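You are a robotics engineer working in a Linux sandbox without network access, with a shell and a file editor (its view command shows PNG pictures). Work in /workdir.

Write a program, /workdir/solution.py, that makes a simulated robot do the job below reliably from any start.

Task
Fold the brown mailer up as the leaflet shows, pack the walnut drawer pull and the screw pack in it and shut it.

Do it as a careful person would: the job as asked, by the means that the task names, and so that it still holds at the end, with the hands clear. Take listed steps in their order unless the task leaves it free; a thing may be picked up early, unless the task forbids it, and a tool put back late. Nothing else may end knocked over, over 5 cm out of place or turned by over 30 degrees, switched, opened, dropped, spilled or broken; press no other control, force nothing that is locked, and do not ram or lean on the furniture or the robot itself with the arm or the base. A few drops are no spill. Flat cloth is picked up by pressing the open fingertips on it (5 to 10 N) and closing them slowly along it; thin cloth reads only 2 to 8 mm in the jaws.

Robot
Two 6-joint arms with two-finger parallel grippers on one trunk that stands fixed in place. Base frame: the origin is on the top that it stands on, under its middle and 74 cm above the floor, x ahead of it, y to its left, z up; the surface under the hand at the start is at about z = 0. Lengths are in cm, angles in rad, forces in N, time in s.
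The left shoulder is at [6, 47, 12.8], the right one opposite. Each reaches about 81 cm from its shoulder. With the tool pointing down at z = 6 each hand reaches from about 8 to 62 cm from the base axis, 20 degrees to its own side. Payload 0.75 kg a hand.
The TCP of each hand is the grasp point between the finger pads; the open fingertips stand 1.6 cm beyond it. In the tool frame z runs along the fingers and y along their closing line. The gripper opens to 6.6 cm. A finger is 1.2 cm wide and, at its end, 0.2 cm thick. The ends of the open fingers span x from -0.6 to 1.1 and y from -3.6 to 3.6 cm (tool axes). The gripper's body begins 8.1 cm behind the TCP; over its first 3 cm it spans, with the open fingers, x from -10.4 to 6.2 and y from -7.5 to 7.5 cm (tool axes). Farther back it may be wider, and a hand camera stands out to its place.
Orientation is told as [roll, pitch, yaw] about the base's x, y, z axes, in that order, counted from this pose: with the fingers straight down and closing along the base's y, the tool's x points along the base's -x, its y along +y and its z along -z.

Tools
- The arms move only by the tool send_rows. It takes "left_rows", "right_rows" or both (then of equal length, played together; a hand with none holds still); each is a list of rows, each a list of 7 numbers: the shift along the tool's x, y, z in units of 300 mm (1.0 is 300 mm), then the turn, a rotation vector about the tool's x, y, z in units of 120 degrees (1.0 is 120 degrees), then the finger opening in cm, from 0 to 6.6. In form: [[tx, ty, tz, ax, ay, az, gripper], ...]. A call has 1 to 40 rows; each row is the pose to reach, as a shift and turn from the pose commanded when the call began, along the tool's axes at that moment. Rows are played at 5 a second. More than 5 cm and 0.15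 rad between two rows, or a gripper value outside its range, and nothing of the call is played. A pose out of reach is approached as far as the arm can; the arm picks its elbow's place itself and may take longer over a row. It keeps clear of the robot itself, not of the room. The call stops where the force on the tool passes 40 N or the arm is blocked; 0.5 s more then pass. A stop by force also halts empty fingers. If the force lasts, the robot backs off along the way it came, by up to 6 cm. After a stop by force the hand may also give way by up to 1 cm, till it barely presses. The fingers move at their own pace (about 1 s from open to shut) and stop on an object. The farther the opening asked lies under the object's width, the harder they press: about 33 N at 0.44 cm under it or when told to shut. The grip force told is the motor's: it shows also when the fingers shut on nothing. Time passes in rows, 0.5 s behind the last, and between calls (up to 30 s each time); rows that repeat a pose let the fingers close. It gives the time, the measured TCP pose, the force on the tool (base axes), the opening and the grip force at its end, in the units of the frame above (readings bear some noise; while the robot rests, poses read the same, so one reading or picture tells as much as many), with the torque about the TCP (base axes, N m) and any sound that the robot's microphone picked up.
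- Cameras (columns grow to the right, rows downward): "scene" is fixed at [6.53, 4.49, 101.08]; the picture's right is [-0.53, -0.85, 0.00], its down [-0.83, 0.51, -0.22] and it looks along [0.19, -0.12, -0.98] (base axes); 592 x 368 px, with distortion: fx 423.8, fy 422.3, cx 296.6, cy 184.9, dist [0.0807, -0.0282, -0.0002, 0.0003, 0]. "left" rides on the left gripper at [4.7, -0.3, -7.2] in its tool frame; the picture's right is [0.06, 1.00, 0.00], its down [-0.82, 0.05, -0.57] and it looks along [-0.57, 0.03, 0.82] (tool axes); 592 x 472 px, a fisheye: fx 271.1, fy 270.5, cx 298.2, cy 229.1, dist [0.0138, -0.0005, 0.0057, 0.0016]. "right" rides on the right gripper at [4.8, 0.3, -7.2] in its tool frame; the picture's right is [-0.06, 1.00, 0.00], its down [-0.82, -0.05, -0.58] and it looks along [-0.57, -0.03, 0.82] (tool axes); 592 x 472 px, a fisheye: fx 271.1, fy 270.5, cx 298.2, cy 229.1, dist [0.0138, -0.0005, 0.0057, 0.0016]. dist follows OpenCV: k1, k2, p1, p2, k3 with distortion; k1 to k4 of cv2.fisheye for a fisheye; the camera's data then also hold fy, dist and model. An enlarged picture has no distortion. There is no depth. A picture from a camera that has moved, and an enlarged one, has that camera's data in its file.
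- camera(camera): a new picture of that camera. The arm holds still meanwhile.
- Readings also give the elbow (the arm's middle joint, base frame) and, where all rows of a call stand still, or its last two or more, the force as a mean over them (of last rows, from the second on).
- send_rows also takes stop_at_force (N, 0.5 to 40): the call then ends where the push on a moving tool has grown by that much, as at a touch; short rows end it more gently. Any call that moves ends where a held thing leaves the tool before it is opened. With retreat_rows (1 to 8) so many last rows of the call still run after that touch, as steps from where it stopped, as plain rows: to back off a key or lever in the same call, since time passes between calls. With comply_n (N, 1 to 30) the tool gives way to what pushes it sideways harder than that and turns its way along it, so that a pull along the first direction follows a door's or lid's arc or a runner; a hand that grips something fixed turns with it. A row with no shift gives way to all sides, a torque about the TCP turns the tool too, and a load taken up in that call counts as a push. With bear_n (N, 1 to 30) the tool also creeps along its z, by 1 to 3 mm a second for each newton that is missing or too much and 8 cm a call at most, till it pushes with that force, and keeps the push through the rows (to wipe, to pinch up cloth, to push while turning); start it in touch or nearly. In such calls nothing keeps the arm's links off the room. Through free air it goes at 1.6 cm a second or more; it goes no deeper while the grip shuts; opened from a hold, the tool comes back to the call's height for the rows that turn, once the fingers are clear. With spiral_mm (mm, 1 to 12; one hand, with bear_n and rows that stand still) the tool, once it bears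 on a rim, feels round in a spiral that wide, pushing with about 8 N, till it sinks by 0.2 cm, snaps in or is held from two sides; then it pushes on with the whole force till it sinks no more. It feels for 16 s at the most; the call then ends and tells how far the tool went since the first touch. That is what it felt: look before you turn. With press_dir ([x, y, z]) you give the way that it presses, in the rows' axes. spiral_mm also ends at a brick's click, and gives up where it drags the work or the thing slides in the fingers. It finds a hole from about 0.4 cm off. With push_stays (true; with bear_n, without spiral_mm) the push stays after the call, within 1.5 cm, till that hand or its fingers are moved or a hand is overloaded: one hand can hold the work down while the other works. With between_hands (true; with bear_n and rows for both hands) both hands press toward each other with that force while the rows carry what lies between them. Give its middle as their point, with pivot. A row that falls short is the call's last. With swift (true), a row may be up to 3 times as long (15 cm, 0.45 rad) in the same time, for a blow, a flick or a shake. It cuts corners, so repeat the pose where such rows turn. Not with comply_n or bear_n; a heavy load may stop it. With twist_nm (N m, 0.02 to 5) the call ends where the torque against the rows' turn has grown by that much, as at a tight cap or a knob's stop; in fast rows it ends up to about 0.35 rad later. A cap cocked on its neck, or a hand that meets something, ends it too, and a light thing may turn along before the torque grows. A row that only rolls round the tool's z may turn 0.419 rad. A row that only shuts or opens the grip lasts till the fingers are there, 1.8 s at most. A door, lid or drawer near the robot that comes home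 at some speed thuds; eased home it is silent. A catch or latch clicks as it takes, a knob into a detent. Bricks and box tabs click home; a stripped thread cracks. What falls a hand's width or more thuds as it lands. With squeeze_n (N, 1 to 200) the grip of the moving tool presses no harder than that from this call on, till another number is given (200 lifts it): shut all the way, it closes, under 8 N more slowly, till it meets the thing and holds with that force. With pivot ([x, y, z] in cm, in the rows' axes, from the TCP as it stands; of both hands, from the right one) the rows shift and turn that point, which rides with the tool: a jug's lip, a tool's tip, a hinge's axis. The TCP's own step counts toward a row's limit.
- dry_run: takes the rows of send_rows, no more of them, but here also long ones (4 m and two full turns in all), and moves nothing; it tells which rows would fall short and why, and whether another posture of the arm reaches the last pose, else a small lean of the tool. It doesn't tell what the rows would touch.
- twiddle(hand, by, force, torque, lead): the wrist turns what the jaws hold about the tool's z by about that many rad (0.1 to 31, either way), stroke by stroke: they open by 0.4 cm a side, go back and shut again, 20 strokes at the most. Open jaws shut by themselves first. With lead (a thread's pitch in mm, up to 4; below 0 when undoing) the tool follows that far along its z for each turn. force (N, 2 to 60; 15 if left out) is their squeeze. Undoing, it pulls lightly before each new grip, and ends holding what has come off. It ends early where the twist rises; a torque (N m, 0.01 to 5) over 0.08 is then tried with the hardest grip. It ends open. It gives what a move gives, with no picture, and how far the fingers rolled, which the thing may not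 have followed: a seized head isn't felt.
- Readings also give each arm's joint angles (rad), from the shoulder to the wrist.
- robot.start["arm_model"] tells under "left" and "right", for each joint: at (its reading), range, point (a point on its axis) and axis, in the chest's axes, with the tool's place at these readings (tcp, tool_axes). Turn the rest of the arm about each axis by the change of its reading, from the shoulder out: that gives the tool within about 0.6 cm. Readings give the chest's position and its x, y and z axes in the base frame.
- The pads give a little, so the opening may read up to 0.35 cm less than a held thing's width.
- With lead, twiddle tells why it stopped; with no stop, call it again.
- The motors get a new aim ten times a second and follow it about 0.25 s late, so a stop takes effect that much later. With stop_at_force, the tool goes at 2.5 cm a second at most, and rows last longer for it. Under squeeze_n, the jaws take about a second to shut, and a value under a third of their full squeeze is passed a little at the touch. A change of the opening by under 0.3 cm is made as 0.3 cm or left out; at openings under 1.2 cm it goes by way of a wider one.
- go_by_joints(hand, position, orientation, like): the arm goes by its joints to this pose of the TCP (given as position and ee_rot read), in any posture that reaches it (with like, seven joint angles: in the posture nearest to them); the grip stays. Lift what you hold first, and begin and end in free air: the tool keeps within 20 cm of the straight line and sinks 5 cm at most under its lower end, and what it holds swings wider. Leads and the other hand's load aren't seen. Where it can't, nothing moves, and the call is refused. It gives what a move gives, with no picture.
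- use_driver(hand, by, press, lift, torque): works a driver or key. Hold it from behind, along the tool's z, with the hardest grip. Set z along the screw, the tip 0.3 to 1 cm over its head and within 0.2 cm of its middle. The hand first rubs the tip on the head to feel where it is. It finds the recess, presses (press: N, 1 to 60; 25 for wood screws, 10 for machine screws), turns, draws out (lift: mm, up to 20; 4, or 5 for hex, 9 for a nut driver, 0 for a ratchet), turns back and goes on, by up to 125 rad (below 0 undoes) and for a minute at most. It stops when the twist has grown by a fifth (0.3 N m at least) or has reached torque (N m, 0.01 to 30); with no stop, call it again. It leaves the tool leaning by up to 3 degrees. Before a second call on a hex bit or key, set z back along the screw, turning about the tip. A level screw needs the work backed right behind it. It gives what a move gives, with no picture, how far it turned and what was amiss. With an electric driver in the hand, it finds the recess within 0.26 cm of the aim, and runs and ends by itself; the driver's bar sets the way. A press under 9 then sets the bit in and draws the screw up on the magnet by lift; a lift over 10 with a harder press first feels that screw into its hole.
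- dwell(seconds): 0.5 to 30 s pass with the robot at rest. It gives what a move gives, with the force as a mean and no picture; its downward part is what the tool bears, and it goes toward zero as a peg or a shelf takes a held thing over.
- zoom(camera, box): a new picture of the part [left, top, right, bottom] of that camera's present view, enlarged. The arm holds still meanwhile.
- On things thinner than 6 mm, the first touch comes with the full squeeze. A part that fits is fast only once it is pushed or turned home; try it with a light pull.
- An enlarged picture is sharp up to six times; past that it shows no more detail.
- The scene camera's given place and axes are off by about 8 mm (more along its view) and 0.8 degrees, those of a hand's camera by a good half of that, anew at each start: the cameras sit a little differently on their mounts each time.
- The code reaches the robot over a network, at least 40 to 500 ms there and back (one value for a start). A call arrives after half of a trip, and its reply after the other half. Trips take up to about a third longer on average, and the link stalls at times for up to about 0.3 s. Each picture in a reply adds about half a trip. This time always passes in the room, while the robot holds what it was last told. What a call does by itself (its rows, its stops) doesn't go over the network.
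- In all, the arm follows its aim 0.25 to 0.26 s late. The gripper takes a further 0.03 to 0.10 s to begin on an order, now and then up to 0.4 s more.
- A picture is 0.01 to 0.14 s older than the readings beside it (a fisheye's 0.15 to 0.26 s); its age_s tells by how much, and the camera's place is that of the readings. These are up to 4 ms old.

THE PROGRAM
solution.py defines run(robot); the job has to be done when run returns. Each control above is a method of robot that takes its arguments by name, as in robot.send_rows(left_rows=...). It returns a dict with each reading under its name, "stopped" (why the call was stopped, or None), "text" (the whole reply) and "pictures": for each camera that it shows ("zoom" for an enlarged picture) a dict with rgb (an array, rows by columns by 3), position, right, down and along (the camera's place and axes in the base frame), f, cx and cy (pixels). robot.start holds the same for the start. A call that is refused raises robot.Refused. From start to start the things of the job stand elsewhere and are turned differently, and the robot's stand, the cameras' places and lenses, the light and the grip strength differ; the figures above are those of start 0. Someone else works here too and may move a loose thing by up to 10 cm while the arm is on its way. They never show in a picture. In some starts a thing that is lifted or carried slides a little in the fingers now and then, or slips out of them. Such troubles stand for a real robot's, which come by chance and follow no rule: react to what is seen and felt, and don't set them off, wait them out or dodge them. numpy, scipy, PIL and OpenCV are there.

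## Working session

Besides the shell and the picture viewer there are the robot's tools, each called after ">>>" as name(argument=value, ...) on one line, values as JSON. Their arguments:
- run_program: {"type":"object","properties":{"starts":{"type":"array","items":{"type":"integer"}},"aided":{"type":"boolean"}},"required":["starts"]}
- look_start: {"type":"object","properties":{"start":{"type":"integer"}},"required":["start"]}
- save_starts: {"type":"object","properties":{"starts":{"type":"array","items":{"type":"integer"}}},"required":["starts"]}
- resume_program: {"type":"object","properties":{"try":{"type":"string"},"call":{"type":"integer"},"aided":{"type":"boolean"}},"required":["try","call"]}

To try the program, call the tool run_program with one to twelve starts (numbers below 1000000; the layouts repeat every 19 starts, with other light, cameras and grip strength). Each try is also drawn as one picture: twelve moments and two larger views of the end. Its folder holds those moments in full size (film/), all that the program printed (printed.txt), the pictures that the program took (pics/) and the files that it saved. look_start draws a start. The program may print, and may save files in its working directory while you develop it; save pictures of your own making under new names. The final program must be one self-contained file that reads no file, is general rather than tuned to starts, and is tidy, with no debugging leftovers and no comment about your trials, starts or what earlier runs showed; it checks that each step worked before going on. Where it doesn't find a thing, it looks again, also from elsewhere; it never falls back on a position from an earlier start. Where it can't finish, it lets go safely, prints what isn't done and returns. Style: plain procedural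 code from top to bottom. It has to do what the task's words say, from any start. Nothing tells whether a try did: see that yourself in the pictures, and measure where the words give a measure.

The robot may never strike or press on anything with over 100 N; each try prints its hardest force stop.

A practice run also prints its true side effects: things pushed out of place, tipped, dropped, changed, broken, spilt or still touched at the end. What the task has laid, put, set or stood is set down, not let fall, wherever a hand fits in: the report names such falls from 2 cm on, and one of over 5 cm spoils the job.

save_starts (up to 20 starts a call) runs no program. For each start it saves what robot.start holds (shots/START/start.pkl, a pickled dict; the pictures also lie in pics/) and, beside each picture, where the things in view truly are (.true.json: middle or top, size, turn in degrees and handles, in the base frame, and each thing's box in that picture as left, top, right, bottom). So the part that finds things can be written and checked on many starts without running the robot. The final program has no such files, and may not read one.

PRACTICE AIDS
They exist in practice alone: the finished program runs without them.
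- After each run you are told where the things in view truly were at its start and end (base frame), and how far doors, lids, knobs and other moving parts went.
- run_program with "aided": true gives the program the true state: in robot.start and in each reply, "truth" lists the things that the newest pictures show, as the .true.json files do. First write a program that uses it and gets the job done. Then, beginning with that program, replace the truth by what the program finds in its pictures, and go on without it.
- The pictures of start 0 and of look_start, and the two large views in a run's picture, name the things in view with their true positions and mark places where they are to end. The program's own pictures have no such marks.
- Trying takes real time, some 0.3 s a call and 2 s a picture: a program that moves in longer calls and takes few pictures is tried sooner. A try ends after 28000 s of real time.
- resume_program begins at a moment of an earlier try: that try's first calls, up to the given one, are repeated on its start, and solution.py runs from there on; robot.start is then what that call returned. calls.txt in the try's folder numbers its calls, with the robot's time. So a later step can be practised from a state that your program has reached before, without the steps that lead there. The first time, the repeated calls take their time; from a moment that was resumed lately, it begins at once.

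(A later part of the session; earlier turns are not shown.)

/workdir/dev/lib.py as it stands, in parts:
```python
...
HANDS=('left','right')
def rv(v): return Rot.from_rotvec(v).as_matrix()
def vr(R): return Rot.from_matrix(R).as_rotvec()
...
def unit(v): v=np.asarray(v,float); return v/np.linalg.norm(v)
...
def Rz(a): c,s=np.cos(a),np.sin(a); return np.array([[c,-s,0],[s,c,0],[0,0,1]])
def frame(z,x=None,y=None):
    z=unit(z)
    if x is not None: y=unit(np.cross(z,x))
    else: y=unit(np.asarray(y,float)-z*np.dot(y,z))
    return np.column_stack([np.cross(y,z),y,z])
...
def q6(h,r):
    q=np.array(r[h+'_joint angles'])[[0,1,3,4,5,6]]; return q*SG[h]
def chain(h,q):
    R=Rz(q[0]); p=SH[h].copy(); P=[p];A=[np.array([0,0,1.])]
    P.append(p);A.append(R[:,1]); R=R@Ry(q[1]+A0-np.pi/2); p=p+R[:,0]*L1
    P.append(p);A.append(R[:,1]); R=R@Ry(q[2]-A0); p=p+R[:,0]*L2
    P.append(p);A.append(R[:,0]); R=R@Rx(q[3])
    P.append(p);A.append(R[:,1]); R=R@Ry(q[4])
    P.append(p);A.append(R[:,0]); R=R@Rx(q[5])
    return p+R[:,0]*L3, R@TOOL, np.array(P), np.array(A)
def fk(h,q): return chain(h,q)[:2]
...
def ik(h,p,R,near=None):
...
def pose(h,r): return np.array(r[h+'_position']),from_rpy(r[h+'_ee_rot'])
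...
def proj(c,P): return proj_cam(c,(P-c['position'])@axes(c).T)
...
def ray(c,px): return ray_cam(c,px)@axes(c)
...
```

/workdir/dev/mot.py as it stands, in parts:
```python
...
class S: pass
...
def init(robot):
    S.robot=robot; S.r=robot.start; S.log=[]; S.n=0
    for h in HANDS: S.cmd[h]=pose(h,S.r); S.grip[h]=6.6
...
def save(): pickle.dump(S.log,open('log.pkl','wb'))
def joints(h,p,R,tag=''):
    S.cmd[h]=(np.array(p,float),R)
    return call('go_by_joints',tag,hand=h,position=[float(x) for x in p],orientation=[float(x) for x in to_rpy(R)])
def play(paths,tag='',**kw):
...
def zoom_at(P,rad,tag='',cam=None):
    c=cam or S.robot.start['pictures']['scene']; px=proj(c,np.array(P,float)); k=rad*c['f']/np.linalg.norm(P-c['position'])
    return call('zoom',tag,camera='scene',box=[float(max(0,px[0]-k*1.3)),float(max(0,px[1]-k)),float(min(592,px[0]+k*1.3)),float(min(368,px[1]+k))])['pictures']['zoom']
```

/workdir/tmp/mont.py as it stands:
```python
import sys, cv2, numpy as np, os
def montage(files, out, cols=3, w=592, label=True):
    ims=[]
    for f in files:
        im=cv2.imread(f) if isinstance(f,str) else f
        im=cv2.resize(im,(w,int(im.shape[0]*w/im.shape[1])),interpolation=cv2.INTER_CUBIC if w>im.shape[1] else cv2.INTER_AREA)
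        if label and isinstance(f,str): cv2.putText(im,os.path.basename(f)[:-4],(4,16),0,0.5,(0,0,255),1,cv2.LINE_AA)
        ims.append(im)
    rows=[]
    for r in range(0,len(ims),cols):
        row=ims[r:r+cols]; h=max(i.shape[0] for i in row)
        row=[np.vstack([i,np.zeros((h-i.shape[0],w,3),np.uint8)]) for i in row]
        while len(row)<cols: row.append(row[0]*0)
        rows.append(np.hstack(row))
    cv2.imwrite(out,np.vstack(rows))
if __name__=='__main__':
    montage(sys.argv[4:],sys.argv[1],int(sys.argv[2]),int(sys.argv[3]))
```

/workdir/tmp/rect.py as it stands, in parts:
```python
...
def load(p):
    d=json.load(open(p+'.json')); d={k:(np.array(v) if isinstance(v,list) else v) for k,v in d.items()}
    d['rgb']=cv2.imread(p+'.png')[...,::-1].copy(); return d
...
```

View /workdir/tmp/a.png

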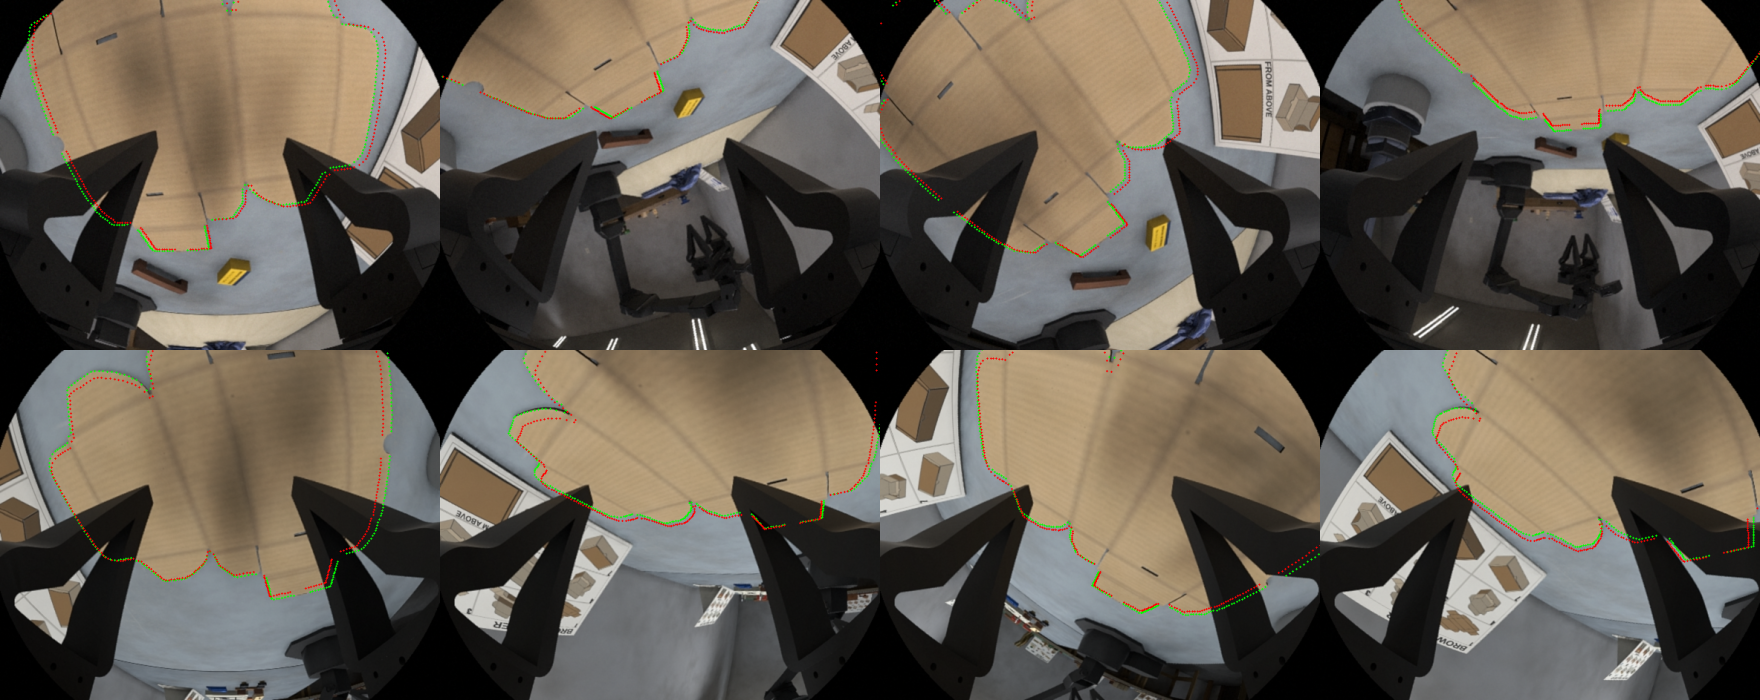

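```bash
cd /workdir; cat > tmp/an3.py <<'EOF'
import sys; sys.path.insert(0,'dev')
from vis0 import *
D=pickle.load(open(sys.argv[1]+'/pnp.pkl','rb'))
def grav(h,q):
    p,R,P,A=chain(h,q)
    ms=[(0.8,(P[1]+P[2])/2,1),(0.9,(P[2]+P[3])/2,2),(0.85,P[3]+R@[-1.0,0,10],5)]
    return np.array([sum(m*9.81*np.cross((c-P[j])/100,[0,0,-1])@A[j] for m,c,l in ms if l>=j) for j in range(6)])
for mode in ('off','grav','sign'):
  for h in HANDS:
    d=[x for x in D if x[0]==h]
    def f(x,ret=False):
        out=[]
        for _,q,cp,cA,pos,A,r in d:
            p,R=fk(h,q); tl=R.T@(cp-p); Al=cA@R
            g=grav(h,q)
            p2,R2=fk(h,q+x[:6]+(0 if mode=='off' else x[15:21]*(g if mode=='grav' else np.tanh(g/0.05))))
            W=Rz(x[14]); p2=W@(p2-[22,2,0])+[22+x[12],2+x[13],0]; R2=W@R2
            out.append(np.r_[(p2+R2@(tl+x[6:9])-pos)*10,np.degrees(R.T@vr(A.T@(Al@rv(x[9:12]).T@R2.T)))*5])
        if ret: return np.array(out)
        return np.r_[np.ravel(out),x[:6]*10,x[6:9]*1,x[9:12]*30,x[12:14]*10,x[14]*100,x[15:]*5]
    s=least_squares(f,np.zeros(21),loss='soft_l1'); x=s.x
    print(mode,h,'off deg',np.degrees(x[:6]),'cam',x[6:9],np.degrees(x[9:12]),'w',x[12:14],np.degrees(x[14]).round(2),'c',np.degrees(x[15:]),'rms',np.sqrt((f(x,True)**2).mean(0))/[1,1,1,5,5,5])
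    if mode=='grav' and len(sys.argv)>2:
        for o,e in zip(f(x,True),d): print('   ',o/[1,1,1,5,5,5],grav(h,e[1]))
EOF
python3 tmp/an3.py runs/004_start7 1
```

```text
off left off deg [-0.93  0.18  0.03  2.01 -0.49 -1.08] cam [ 0.17  0.01 -0.29] [-0.1  -0.18 -0.13] w [ 0.01 -0.04] 0.21 c [0. 0. 0. 0. 0. 0.] rms [0.41 0.56 0.35 0.09 0.1  0.31]
off right off deg [ 0.84  0.55 -0.7  -1.57  0.02  0.81] cam [-0.44  0.07  0.6 ] [ 0.06 -0.13  0.05] w [-0.02 -0.02] -0.26 c [0. 0. 0. 0. 0. 0.] rms [0.55 0.67 0.46 0.11 0.07 0.06]
grav left off deg [-0.93  0.25 -0.05  2.06 -0.5  -1.06] cam [ 0.16  0.01 -0.29] [-0.08 -0.21 -0.14] w [ 0.   -0.04] 0.24 c [-0.   -0.01  0.02 -0.04  0.06 -2.28] rms [0.42 0.54 0.33 0.09 0.1  0.29]
    [-0.15 -0.05 -0.2   0.07  0.05  0.1 ] [ 0.    8.08  3.82  0.04  0.06 -0.  ]
    [-0.19  0.38  0.04 -0.02 -0.03 -0.02] [ 0.    6.22  3.66  0.04  0.05 -0.  ]
    [-0.37 -0.12 -0.22  0.09  0.06  0.05] [ 0.    8.22  3.83  0.04  0.06 -0.  ]
    [-0.04 -0.47  0.7  -0.03 -0.13 -0.07] [ 0.    7.35  3.72  0.29 -0.08 -0.02]
    [-0.42 -0.87  0.13 -0.06 -0.1   0.21] [0.   5.73 4.01 0.1  0.6  0.04]
    [ 0.61  0.42 -0.25 -0.21  0.06  0.03] [ 0.    6.94  3.7   0.48 -0.07 -0.03]
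    [ 0.14  0.61 -0.12 -0.    0.03 -0.01] [ 0.    6.7   3.75 -0.03 -0.01  0.  ]
    [-0.08  0.09  0.68 -0.03 -0.07  0.09] [0.   6.42 3.74 0.45 0.02 0.01]
    [ 0.19 -0.24 -0.28  0.02  0.07  0.06] [ 0.    7.76  3.92 -0.21  0.13  0.03]
    [ 0.08  0.74  0.24  0.11 -0.04 -0.14] [ 0.    7.2   3.43  0.34 -0.25 -0.02]
    [ 0.49  0.42 -0.23 -0.03  0.04 -0.11] [ 0.    7.18  3.38  0.39 -0.23 -0.04]
    [ 0.31 -0.82 -0.15 -0.08  0.04  0.  ] [ 0.    8.05  3.88 -0.02  0.12  0.01]
    [-0.66  0.16  0.28  0.03  0.02  0.12] [0.   4.66 3.78 0.43 0.07 0.  ]
    [ 0.69  0.23 -0.    0.21 -0.12 -1.11] [0.   4.29 3.5  0.   0.39 0.05]
    [-0.83 -1.07 -0.56 -0.06  0.27 -0.12] [0.   4.31 3.49 0.01 0.4  0.05]
    [ 0.13  0.55  0.21  0.01 -0.08  0.06] [ 0.    4.82  3.48 -0.22  0.09  0.02]
grav right off deg [ 0.84  0.74 -1.11 -1.58  0.03  0.79] cam [-0.45  0.07  0.59] [ 0.06 -0.13  0.06] w [-0.02 -0.03] -0.27 c [-0.   -0.02  0.1  -0.02 -0.12 -0.96] rms [0.55 0.66 0.44 0.11 0.07 0.06]
    [ 0.17 -0.12  0.05  0.02  0.05 -0.01] [ 0.    8.92  3.88 -0.04  0.06  0.  ]
    [ 0.29 -0.57  0.01 -0.    0.07  0.06] [ 0.    8.46  3.77 -0.03  0.04  0.  ]
    [ 0.8  -0.49  0.2   0.07  0.    0.1 ] [ 0.    7.4   3.81 -0.03  0.05  0.  ]
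    [ 0.38  0.46 -0.04  0.03 -0.1  -0.02] [ 0.    7.94  3.78 -0.52  0.01  0.03]
    [ 0.54 -0.37  0.04  0.12  0.1   0.15] [ 0.    6.61  3.83  0.15  0.41 -0.01]
    [-0.72 -0.92  0.89 -0.34 -0.1   0.  ] [ 0.    8.15  3.65 -0.29 -0.14  0.03]
    [-0.25  0.33  0.38 -0.   -0.06  0.03] [ 0.    6.47  4.04 -0.04  0.65  0.01]
    [-0.34  0.72 -0.66  0.04  0.03 -0.08] [ 0.    6.08  3.57 -0.29  0.2  -0.04]
    [-0.19  0.82 -0.17  0.04  0.02 -0.  ] [ 0.    7.19  3.83  0.05  0.39 -0.04]
    [-0.55 -0.43 -0.01 -0.05  0.02 -0.1 ] [ 0.    5.97  3.63 -0.49 -0.09 -0.01]
    [ 0.73 -0.54 -0.35  0.12  0.06 -0.06] [ 0.    8.22  3.82 -0.19 -0.    0.01]
    [-0.19  0.38  0.02 -0.03 -0.06 -0.01] [ 0.    6.28  4.09 -0.02  0.48 -0.02]
    [-0.47  1.22  1.08 -0.04 -0.14 -0.  ] [ 0.    7.98  3.85  0.39  0.11 -0.03]
    [-0.34  0.82 -0.57  0.09  0.03  0.02] [ 0.    8.91  3.96 -0.16  0.17 -0.02]
    [ 1.25 -1.01  0.18 -0.1  -0.   -0.03] [ 0.    6.08  3.54 -0.39  0.05 -0.02]
    [-0.35  0.23  0.2  -0.1   0.03 -0.03] [ 0.    7.7   3.86 -0.47 -0.    0.07]
sign left off deg [-0.93  0.03  0.01  2.05 -0.51 -1.08] cam [ 0.17  0.   -0.29] [-0.07 -0.2  -0.14] w [ 0.01 -0.05] 0.22 c [ 0.    0.14  0.04 -0.02  0.04 -0.11] rms [0.43 0.54 0.34 0.09 0.1  0.3 ]
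sign right off deg [ 0.84  0.11 -0.14 -1.58  0.02  0.81] cam [-0.44  0.07  0.59] [ 0.06 -0.13  0.05] w [-0.01 -0.02] -0.26 c [-0.    0.44 -0.55  0.01 -0.01 -0.06] rms [0.55 0.67 0.46 0.11 0.07 0.06]
```

```bash
cd /workdir; cat > solution.py <<'EOF'
import sys; sys.path.insert(0,'/workdir/dev')
from mot import *
def run(robot):
    init(robot)
    try: body()
    finally: save()
def jmove(Q,Qn,tag,g=6.6,hold=1):
    n=int(max(2,max(np.ceil(np.abs(Qn[h]-Q[h]).sum()/0.12) for h in HANDS)))
    r=play({h:[(*fk(h,Q[h]+(Qn[h]-Q[h])*min(1,k/n)),g) for k in range(1,n+1+hold)] for h in HANDS},tag)
    if 'out of reach' in r['text']: print(S.n,r['text'].split('\n')[-1])
def body():
    Q={}
    for h,s in (('left',1),('right',-1)):
        park=(np.array([28,s*24,24.]),frame([0,0,-1],x=[-0.5,s,0])); joints(h,*park); Q[h]=ik(h,*park)
    rng=np.random.default_rng(2)
    for k in range(20):
        Qn={}
        for h,s in (('left',1),('right',-1)):
            while True:
                tilt=rng.uniform(-0.,0.8); side=rng.uniform(-0.4,0.4); roll=rng.uniform(-1.2,1.2)
                R=frame([np.sin(side),-s*np.sin(tilt),-np.cos(tilt)],x=[0,s,0])@Rz(roll)
                p=np.array([rng.uniform(22,32),s*rng.uniform(15,22)+(12 if k<10 else -12),rng.uniform(9,18)])
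                Qn[h]=ik(h,p,R)
                if Qn[h][4]>0.5 and abs(Qn[h][3])<1.2: break
        jmove(Q,Qn,'big',hold=k%3); Q=Qn
        if k%4==0: jmove(Q,Q,'still')
        Qn={h:Q[h]+rng.uniform(-0.08,0.08,6) for h in HANDS}
        jmove(Q,Qn,'small'); Q=Qn
    cam=S.robot.start['pictures']['scene']
    if abs(cam['position'][2]-99.46)<0.1:
        Qn={'right':ik('right',np.array([28,-38,24.]),frame([0,0,-1],x=[-0.5,-1,0])),'left':Q['left']}; jmove(Q,Qn,''); Q=Qn
        p=np.array([24,-12,26.]); v=unit(p-cam['position']); z=unit(np.array([-0.5,-1,0])-v*np.dot(v,[-0.5,-1,0]))
        for roll,g in ((0,6.6),(0,0),(np.pi/2,0)):
            Qn=dict(Q); Qn['left']=ik('left',p,frame(z,x=v)@Rz(roll)); print(Qn['left']); jmove(Q,Qn,'',g,5); Q=Qn
            zoom_at(p-z*9,11,'portrait'); zoom_at(p-z*3.5,5,'portrait')
EOF
```

```text
(no output)
```

>>> run_program(starts=[7,8,9])

```text
start 7: the program ran to its end; ended at 185 s after 59 calls; force stops 0; side effects: none; picture: runs/005_start7/film.png
truly, at the start (base frame, cm): brown mailer middle [22.4, 2.1, 0.2], turned -79.0 degrees; walnut drawer pull middle [21.8, -26.9, 1.3], turned -45.0 degrees; brown mailer inside top [22.8, 2.2, 0.3], turned -79.0 degrees; screw pack middle [35.0, -23.5, 1.1], turned -108.0 degrees; brown mailer lid middle [37.6, 4.9, 0.2], turned to -0.0 degrees (shut 90.0, open 0.0); brown mailer back wall middle [30.1, 3.5, 0.2], turned to -0.0 degrees (shut 90.0, open 0.0); brown mailer right lid wing middle [39.5, -5.0, 0.2], turned to 0.0 degrees (shut 90.0, open 0.0); brown mailer right back ear middle [32.0, -7.5, 0.2], turned to 0.0 degrees (shut 90.0, open 0.0); brown mailer tuck flap middle [44.7, 6.3, 0.2], turned to -0.0 degrees (shut 90.0, open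 0.0); brown mailer left lid wing middle [35.8, 14.9, 0.2], turned to 0.0 degrees (shut 90.0, open 0.0); brown mailer left back ear middle [27.9, 14.5, 0.2], turned to 0.0 degrees (shut 90.0, open 0.0); brown mailer right outer wall middle [24.6, -9.7, 0.2], turned to -0.0 degrees (shut 90.0, open 0.0); brown mailer right wall top middle [25.2, -12.7, 0.2], turned to -0.0 degrees (shut 90.0, open 0.0); brown mailer left outer wall middle [20.2, 13.9, 0.2], turned to -0.0 degrees (shut 90.0, open 0.0); brown mailer right inner wall middle [25.7, -15.5, 0.2], turned to 0.0 degrees (shut 90.0, open 0.0); mailer leaflet middle [61.2, 6.6, 13.3], turned -93.0 degrees
truly, at the end (base frame, cm): brown mailer middle [22.4, 2.1, 0.2], turned -79.0 degrees; walnut drawer pull middle [21.8, -26.9, 1.3], turned -45.0 degrees; brown mailer inside top [22.8, 2.2, 0.3], turned -79.0 degrees; screw pack middle [35.0, -23.5, 1.1], turned -108.0 degrees; brown mailer right wall top middle [25.2, -12.7, 0.2], turned to -0.0 degrees (shut 90.0, open 0.0); brown mailer right outer wall middle [24.6, -9.7, 0.2], turned to -0.0 degrees (shut 90.0, open 0.0); brown mailer right inner wall middle [25.7, -15.5, 0.2], turned to 0.0 degrees (shut 90.0, open 0.0); brown mailer right front ear middle [16.9, -10.4, 0.2], turned to -0.0 degrees (shut 90.0, open 0.0); brown mailer right back ear middle [32.0, -7.5, 0.2], turned to 0.0 degrees (shut 90.0, open 0.0); brown mailer front wall middle [14.8, 0.6, 0.2], turned to 0.0 degrees (shut 90.0, open 0.0); brown mailer back wall middle [30.1, 3.5, 0.2], turned to -0.0 degrees (shut 90.0, open 0.0); brown mailer right lid wing middle [39.5, -5.0, 0.2], turned to 0.0 degrees (shut 90.0, open 0.0); brown mailer lid middle [37.6, 4.9, 0.2], turned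 to -0.0 degrees (shut 90.0, open 0.0); brown mailer left front ear middle [12.8, 11.7, 0.2], turned to -0.0 degrees (shut 90.0, open 0.0); brown mailer left outer wall middle [20.2, 13.9, 0.2], turned to -0.0 degrees (shut 90.0, open 0.0); brown mailer left back ear middle [27.9, 14.5, 0.2], turned to 0.0 degrees (shut 90.0, open 0.0)
truly, parts that move: brown mailer lid turns from 90 (shut) to 0 (open) degrees: -0 at the start, -0 to -0 on the way, -0 at the end; brown mailer back wall turns from 90 (shut) to 0 (open) degrees: -0 at the start, -0 to -0 on the way, -0 at the end; brown mailer right lid wing turns from 90 (shut) to 0 (open) degrees: 0 at the start, 0 to 0 on the way, 0 at the end; brown mailer right back ear turns from 90 (shut) to 0 (open) degrees: 0 at the start, 0 to 0 on the way, 0 at the end; brown mailer tuck flap turns from 90 (shut) to 0 (open) degrees: -0 at the start, -0 to -0 on the way, -0 at the end; brown mailer left lid wing turns from 90 (shut) to 0 (open) degrees: 0 at the start, 0 to 0 on the way, 0 at the end; brown mailer left back ear turns from 90 (shut) to 0 (open) degrees: 0 at the start, 0 to 0 on the way, 0 at the end; brown mailer right outer wall turns from 90 (shut) to 0 (open) degrees: -0 at the start, -0 to -0 on the way, -0 at the end
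[-1.    0.5   1.31 -1.53  0.97  1.97]
[-1.    0.5   1.31 -1.53  0.97  1.97]
[-1.    0.5   1.31 -1.53  0.97 -2.74]

start 8: the program ran to its end; ended at 157 s after 47 calls; force stops 0; side effects: none; picture: runs/005_start8/film.png
truly, at the start (base frame, cm): brown mailer middle [26.9, -0.2, 0.2], turned -51.0 degrees; walnut drawer pull middle [39.9, -33.7, 1.3], turned -151.0 degrees; brown mailer inside top [27.2, 0.0, 0.3], turned -51.0 degrees; screw pack middle [16.4, -33.7, 1.1], turned -50.0 degrees; brown mailer left lid wing middle [32.7, 17.4, 0.2], turned to 0.0 degrees (shut 90.0, open 0.0); brown mailer tuck flap middle [44.6, 14.0, 0.2], turned to -0.0 degrees (shut 90.0, open 0.0); brown mailer right inner wall middle [38.1, -14.1, 0.2], turned to 0.0 degrees (shut 90.0, open 0.0); brown mailer left back ear middle [25.9, 13.3, 0.2], turned to 0.0 degrees (shut 90.0, open 0.0); brown mailer right front ear middle [28.0, -13.8, 0.2], turned to -0.0 degrees (shut 90.0, open 0.0); brown mailer lid middle [39.0, 9.5, 0.2], turned to -0.0 degrees (shut 90.0, open 0.0); brown mailer right wall top middle [36.3, -11.9, 0.2], turned to -0.0 degrees (shut 90.0, open 0.0)
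truly, at the end (base frame, cm): brown mailer middle [26.9, -0.2, 0.2], turned -51.0 degrees; walnut drawer pull middle [39.9, -33.7, 1.3], turned -151.0 degrees; brown mailer inside top [27.2, 0.0, 0.3], turned -51.0 degrees; screw pack middle [16.4, -33.7, 1.1], turned -50.0 degrees; brown mailer left back ear middle [25.9, 13.3, 0.2], turned to 0.0 degrees (shut 90.0, open 0.0); brown mailer left outer wall middle [19.4, 9.1, 0.2], turned to -0.0 degrees (shut 90.0, open 0.0); brown mailer left wall top middle [17.5, 11.5, 0.2], turned to -0.0 degrees (shut 90.0, open 0.0); brown mailer left inner wall middle [15.7, 13.7, 0.2], turned to -0.0 degrees (shut 90.0, open 0.0); brown mailer left lid wing middle [32.7, 17.4, 0.2], turned to 0.0 degrees (shut 90.0, open 0.0); brown mailer back wall middle [33.0, 4.7, 0.2], turned to -0.0 degrees (shut 90.0, open 0.0); brown mailer left front ear middle [13.9, 3.7, 0.2], turned to -0.0 degrees (shut 90.0, open 0.0); brown mailer right front ear middle [28.0, -13.8, 0.2], turned to -0.0 degrees (shut 90.0, open 0.0); brown mailer lid middle [39.0, 9.5, 0.2], turned to -0.0 degrees (shut 90.0, open 0.0); brown mailer right inner wall middle [38.1, -14.1, 0.2], turned to 0.0 degrees (shut 90.0, open 0.0); brown mailer right wall top middle [36.3, -11.9, 0.2], turned to -0.0 degrees (shut 90.0, open 0.0); brown mailer front wall middle [20.9, -5.1, 0.2], turned to 0.0 degrees (shut 90.0, open 0.0)
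truly, parts that move: brown mailer left lid wing turns from 90 (shut) to 0 (open) degrees: 0 at the start, 0 to 0 on the way, 0 at the end; brown mailer tuck flap turns from 90 (shut) to 0 (open) degrees: -0 at the start, -0 to -0 on the way, -0 at the end; brown mailer right inner wall turns from 90 (shut) to 0 (open) degrees: 0 at the start, 0 to 0 on the way, 0 at the end; brown mailer left back ear turns from 90 (shut) to 0 (open) degrees: 0 at the start, 0 to 0 on the way, 0 at the end; brown mailer right front ear turns from 90 (shut) to 0 (open) degrees: -0 at the start, -0 to -0 on the way, -0 at the end; brown mailer lid turns from 90 (shut) to 0 (open) degrees: -0 at the start, -0 to -0 on the way, -0 at the end; brown mailer right wall top turns from 90 (shut) to 0 (open) degrees: -0 at the start, -0 to -0 on the way, -0 at the end; brown mailer left inner wall turns from 90 (shut) to 0 (open) degrees: -0 at the start, -0 to -0 on the way, -0 at the end

start 9: the program ran to its end; ended at 164 s after 47 calls; force stops 0; side effects: none; picture: runs/005_start9/film.png
truly, at the start (base frame, cm): brown mailer middle [16.2, -2.4, 0.2], turned -113.0 degrees; walnut drawer pull middle [24.9, -28.2, 1.3], turned -40.0 degrees; brown mailer inside top [16.6, -2.6, 0.3], turned -113.0 degrees; screw pack middle [42.5, -19.7, 1.1], turned 66.0 degrees; brown mailer right lid wing middle [26.5, -17.8, 0.2], turned to 0.0 degrees (shut 90.0, open 0.0); brown mailer tuck flap middle [37.1, -11.3, 0.2], turned to -0.0 degrees (shut 90.0, open 0.0); brown mailer right back ear middle [18.9, -15.7, 0.2], turned to 0.0 degrees (shut 90.0, open 0.0); brown mailer lid middle [30.4, -8.5, 0.2], turned to -0.0 degrees (shut 90.0, open 0.0); brown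 mailer left inner wall middle [23.2, 14.0, 0.2], turned to -0.0 degrees (shut 90.0, open 0.0); brown mailer right inner wall middle [9.2, -18.9, 0.2], turned to 0.0 degrees (shut 90.0, open 0.0)
truly, at the end (base frame, cm): brown mailer middle [16.2, -2.4, 0.2], turned -113.0 degrees; walnut drawer pull middle [24.9, -28.2, 1.3], turned -40.0 degrees; brown mailer inside top [16.6, -2.6, 0.3], turned -113.0 degrees; screw pack middle [42.5, -19.7, 1.1], turned 66.0 degrees; brown mailer left inner wall middle [23.2, 14.0, 0.2], turned to -0.0 degrees (shut 90.0, open 0.0); brown mailer left wall top middle [22.1, 11.4, 0.2], turned to -0.0 degrees (shut 90.0, open 0.0); brown mailer left outer wall middle [20.9, 8.6, 0.2], turned to -0.0 degrees (shut 90.0, open 0.0); brown mailer left back ear middle [27.7, 4.9, 0.2], turned to 0.0 degrees (shut 90.0, open 0.0); brown mailer left front ear middle [13.6, 10.9, 0.2], turned to -0.0 degrees (shut 90.0, open 0.0); brown mailer right lid wing middle [26.5, -17.8, 0.2], turned to 0.0 degrees (shut 90.0, open 0.0); brown mailer left lid wing middle [34.5, 0.8, 0.2], turned to 0.0 degrees (shut 90.0, open 0.0); brown mailer right back ear middle [18.9, -15.7, 0.2], turned to 0.0 degrees (shut 90.0, open 0.0); brown mailer back wall middle [23.4, -5.5, 0.2], turned to -0.0 degrees (shut 90.0, open 0.0); brown mailer tuck flap middle [37.1, -11.3, 0.2], turned to -0.0 degrees (shut 90.0, open 0.0); brown mailer front wall middle [9.1, 0.6, 0.2], turned to 0.0 degrees (shut 90.0, open 0.0); brown mailer lid middle [30.4, -8.5, 0.2], turned to -0.0 degrees (shut 90.0, open 0.0)
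truly, parts that move: brown mailer right lid wing turns from 90 (shut) to 0 (open) degrees: 0 at the start, 0 to 0 on the way, 0 at the end; brown mailer tuck flap turns from 90 (shut) to 0 (open) degrees: -0 at the start, -0 to -0 on the way, -0 at the end; brown mailer right back ear turns from 90 (shut) to 0 (open) degrees: 0 at the start, 0 to 0 on the way, 0 at the end; brown mailer lid turns from 90 (shut) to 0 (open) degrees: -0 at the start, -0 to -0 on the way, -0 at the end; brown mailer left inner wall turns from 90 (shut) to 0 (open) degrees: -0 at the start, -0 to -0 on the way, -0 at the end; brown mailer right inner wall turns from 90 (shut) to 0 (open) degrees: 0 at the start, 0 to 0 on the way, 0 at the end; brown mailer left wall top turns from 90 (shut) to 0 (open) degrees: -0 at the start, -0 to -0 on the way, -0 at the end; brown mailer left outer wall turns from 90 (shut) to 0 (open) degrees: -0 at the start, -0 to -0 on the way, -0 at the end
```

```bash
cd /workdir; ls -l --time-style=full-iso runs/005_*/log.pkl runs/005_*/solution.py; python3 tmp/mont.py tmp/a.png 3 592 $(ls runs/005_start7/pics/*zoom.png | sed -n '1p;3p;5p') $(ls runs/005_start7/pics/*zoom.png | sed -n '2p;4p;6p'); cat >> dev/lib.py <<'EOF'
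def grav(h,q):
    p,R,P,A=chain(h,q)
    ms=[(0.8,(P[1]+P[2])/2,1),(0.9,(P[2]+P[3])/2,2),(0.85,P[3]+R@[-1.0,0,10],5)]
    return np.array([sum(m*9.81*np.cross((c-P[j])/100,[0,0,-1])@A[j] for m,c,l in ms if l>=j) for j in range(6)])
EOF
cat > tmp/an4.py <<'EOF'
import sys; sys.path.insert(0,'dev')
from lib import *
np.set_printoptions(precision=1)
for st in (7,8,9):
  L=pickle.load(open(f'runs/005_start{st}/log.pkl','rb'))
  for h in HANDS:
    rows=[];prev=None
    for e in L:
        if e['name'] not in('send_rows','go_by_joints'): continue
        r=e['r']; q=q6(h,r); qc=ik(h,*e['cmd'][h],q)
        if e['tag'] in('big','small'): rows.append((q-qc,q-prev[0],grav(h,q),e['tag']=='big'))
        if e['tag']=='still' and st==7: print('creep',(q-prev[0])*1000)
        prev=(q,qc)
    E=np.array([r[0] for r in rows])*1000; M=np.array([r[1] for r in rows]); G=np.array([r[2] for r in rows]); B=np.array([r[3] for r in rows])
    o=[]
    for j in range(6):
        ok=np.abs(M[:,j])>0.01; s=np.sign(M[ok,j]); X=np.c_[np.ones(ok.sum()),G[ok,j],s,s*np.abs(G[ok,j]),s*B[ok]]
        w=np.linalg.solve(X.T@X+np.eye(5)*1e-3,X.T@E[ok,j]); o.append(f'{w}±{np.std(X@w-E[ok,j]):.1f}')
    print(st,h[0],*o)
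EOF
python3 tmp/an4.py
```

```text
-rw-r--r-- 1 agent agent 4117815 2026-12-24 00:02:33.964083511 +0000 runs/005_start7/log.pkl
-rw-r--r-- 1 agent agent    1854 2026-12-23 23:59:36.478815678 +0000 runs/005_start7/solution.py
-rw-r--r-- 1 agent agent  121944 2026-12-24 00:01:55.128081872 +0000 runs/005_start8/log.pkl
-rw-r--r-- 1 agent agent    1854 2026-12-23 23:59:36.074834939 +0000 runs/005_start8/solution.py
-rw-r--r-- 1 agent agent  121971 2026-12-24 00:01:59.980082077 +0000 runs/005_start9/log.pkl
-rw-r--r-- 1 agent agent    1854 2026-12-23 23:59:35.168574131 +0000 runs/005_start9/solution.py
creep [ 0. -2.  0.  0.  0.  0.]
creep [0. 0. 0. 0. 0. 0.]
creep [ 0.  0. -2.  0.  0.  0.]
creep [ 0.  0.  0. -3.  0. -2.]
creep [0. 0. 0. 0. 0. 0.]
7 l [-0.7  0.  -2.   0.  -0.4]±2.2 [-1.1  2.8 -2.7 -1.6  0.4]±1.8 [16.1 -2.4 -1.4 -1.4 -0.8]±2.5 [-2.4 20.8  0.  -8.  -0.5]±2.5 [ 0.2  5.4 -1.5 -7.8  0.2]±2.5 [-0.2 62.7 -2.8 56.  -4.1]±4.0
creep [ 0.  0.  0.  0. -2.  0.]
creep [-2.  0.  0.  0.  2.  0.]
creep [0. 2. 0. 0. 0. 0.]
creep [-2.  0.  0.  2.  0.  0.]
creep [0. 0. 0. 1. 0. 0.]
7 r [ 0.3  0.  -2.   0.  -1.1]±2.0 [-0.2  2.6 -2.2 -1.5 -1. ]±1.5 [ 3.9  1.  -1.5 -1.5 -0.2]±1.7 [ 0.4 11.1 -3.4 -1.   0.5]±3.0 [ 0.1  7.8 -1.4 -9.4 -0.2]±2.5 [-1.8 19.7 -3.4 22.8 -1.7]±4.4
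8 l [-0.1  0.  -2.   0.  -0.2]±1.5 [ 0.8  2.5 -2.  -1.5 -0.4]±2.0 [ 5.8  0.2 -7.4  0.3 -0.2]±2.6 [ -0.7  14.5   0.8 -10.3  -1.1]±1.9 [ 1.1  5.5 -1.9 -5.8  0.1]±2.9 [ 0.5 26.6 -2.8  2.6 -1.8]±2.5
8 r [ 1.8  0.  -2.5  0.   0.4]±1.8 [-0.1  2.4 -1.4 -1.7 -0.6]±2.0 [ 9.6 -0.5 -7.3 -0.2  0.3]±1.6 [-2.   9.5 -3.  -0.6  2. ]±3.0 [-0.4  7.3 -2.6 -3.8  0.6]±2.5 [ 2.1 -1.9 -2.1 -2.7 -1.4]±3.7
9 l [-0.9  0.  -1.8  0.  -1.2]±1.9 [ 1.4  2.4 -1.8 -1.5 -0.6]±1.8 [ 0.4  1.7 -9.2  0.9 -0.6]±2.9 [-0.1 12.7  0.3 -8.4 -0.4]±2.7 [ 1.   3.1 -1.7 -7.2  0.5]±2.5 [-1.   6.9  0.1 17.8 -4. ]±3.4
9 r [ 1.   0.  -1.3  0.  -0.4]±2.1 [-1.6  2.8 -5.3 -1.1 -0.7]±1.7 [ 1.8  1.5  3.9 -2.9 -0.3]±2.0 [-0.3 11.4 -2.4 -3.7  1.5]±3.0 [ 0.4  7.6 -2.7  1.1 -1.2]±2.7 [  1.1  39.1  -0.6 -20.3  -0.7]±3.7
```

View /workdir/tmp/a.png

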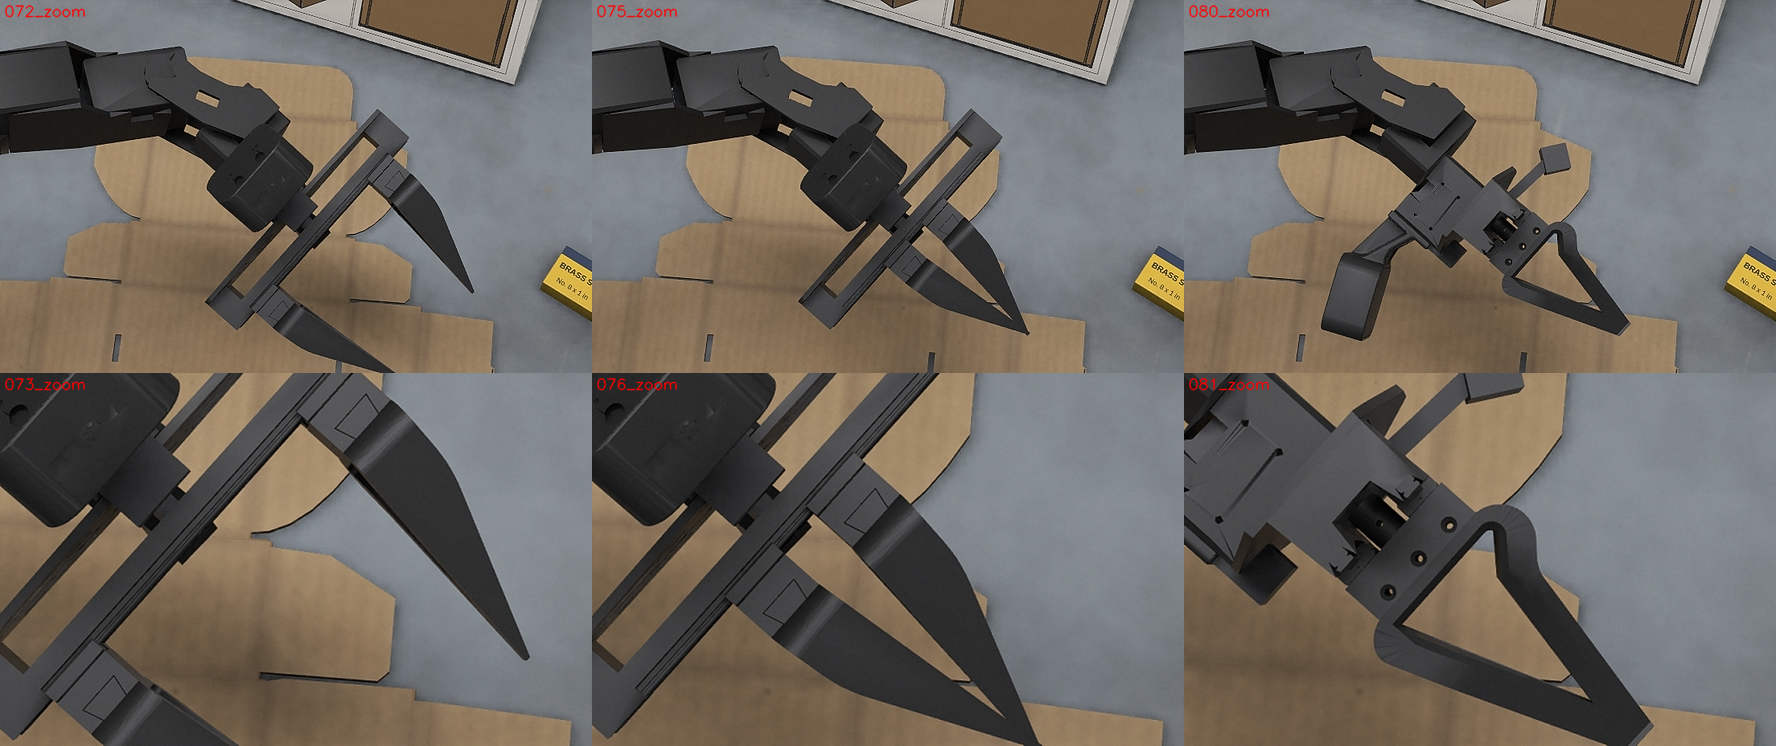

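```bash
cd /workdir; cat > tmp/an5.py <<'EOF'
import sys; sys.path.insert(0,'dev')
from lib import *
L=pickle.load(open('runs/005_start7/log.pkl','rb'))
E=[e for e in L if e['tag']=='portrait']
S=36; out=[]
for k,(e,ax,tip) in enumerate(((E[2],1,(1028-592,333)),(E[4],0,(1625.5-1184,329.5)))):
    c=e['r']['pictures']['zoom']; p,R=pose('left',e['last'])
    t=p+R@[0.0,0,1.6]; d=ray(c,tip); t2=c['position']+d*np.linalg.norm(t-c['position']); p=p+t2-t
    a,z=np.meshgrid(np.arange(-12*S,9*S)/S,np.arange(-22*S,3*S)/S)
    px=proj(c,p+a[...,None]*R[:,ax]+z[...,None]*R[:,2]).astype(np.float32)
    o=cv2.remap(c['rgb'],px[...,0],px[...,1],cv2.INTER_CUBIC)[...,::-1].copy(); o=np.clip(o*1.4,0,255).astype(np.uint8)
    for i in range(-12,9):
        for j in range(-22,3): cv2.circle(o,((i+12)*S,(j+22)*S),2 if i==0 or j==0 else 1,(0,255,255),-1)
        cv2.putText(o,str(i),((i+12)*S-6,25*S-6),0,0.4,(0,0,255))
    for j in range(-22,3): cv2.putText(o,str(j),(2,(j+22)*S+4),0,0.4,(0,0,255))
    out.append(o)
cv2.imwrite('tmp/a.png',np.hstack(out))
EOF
python3 tmp/an5.py
```

```text
(no output)
```

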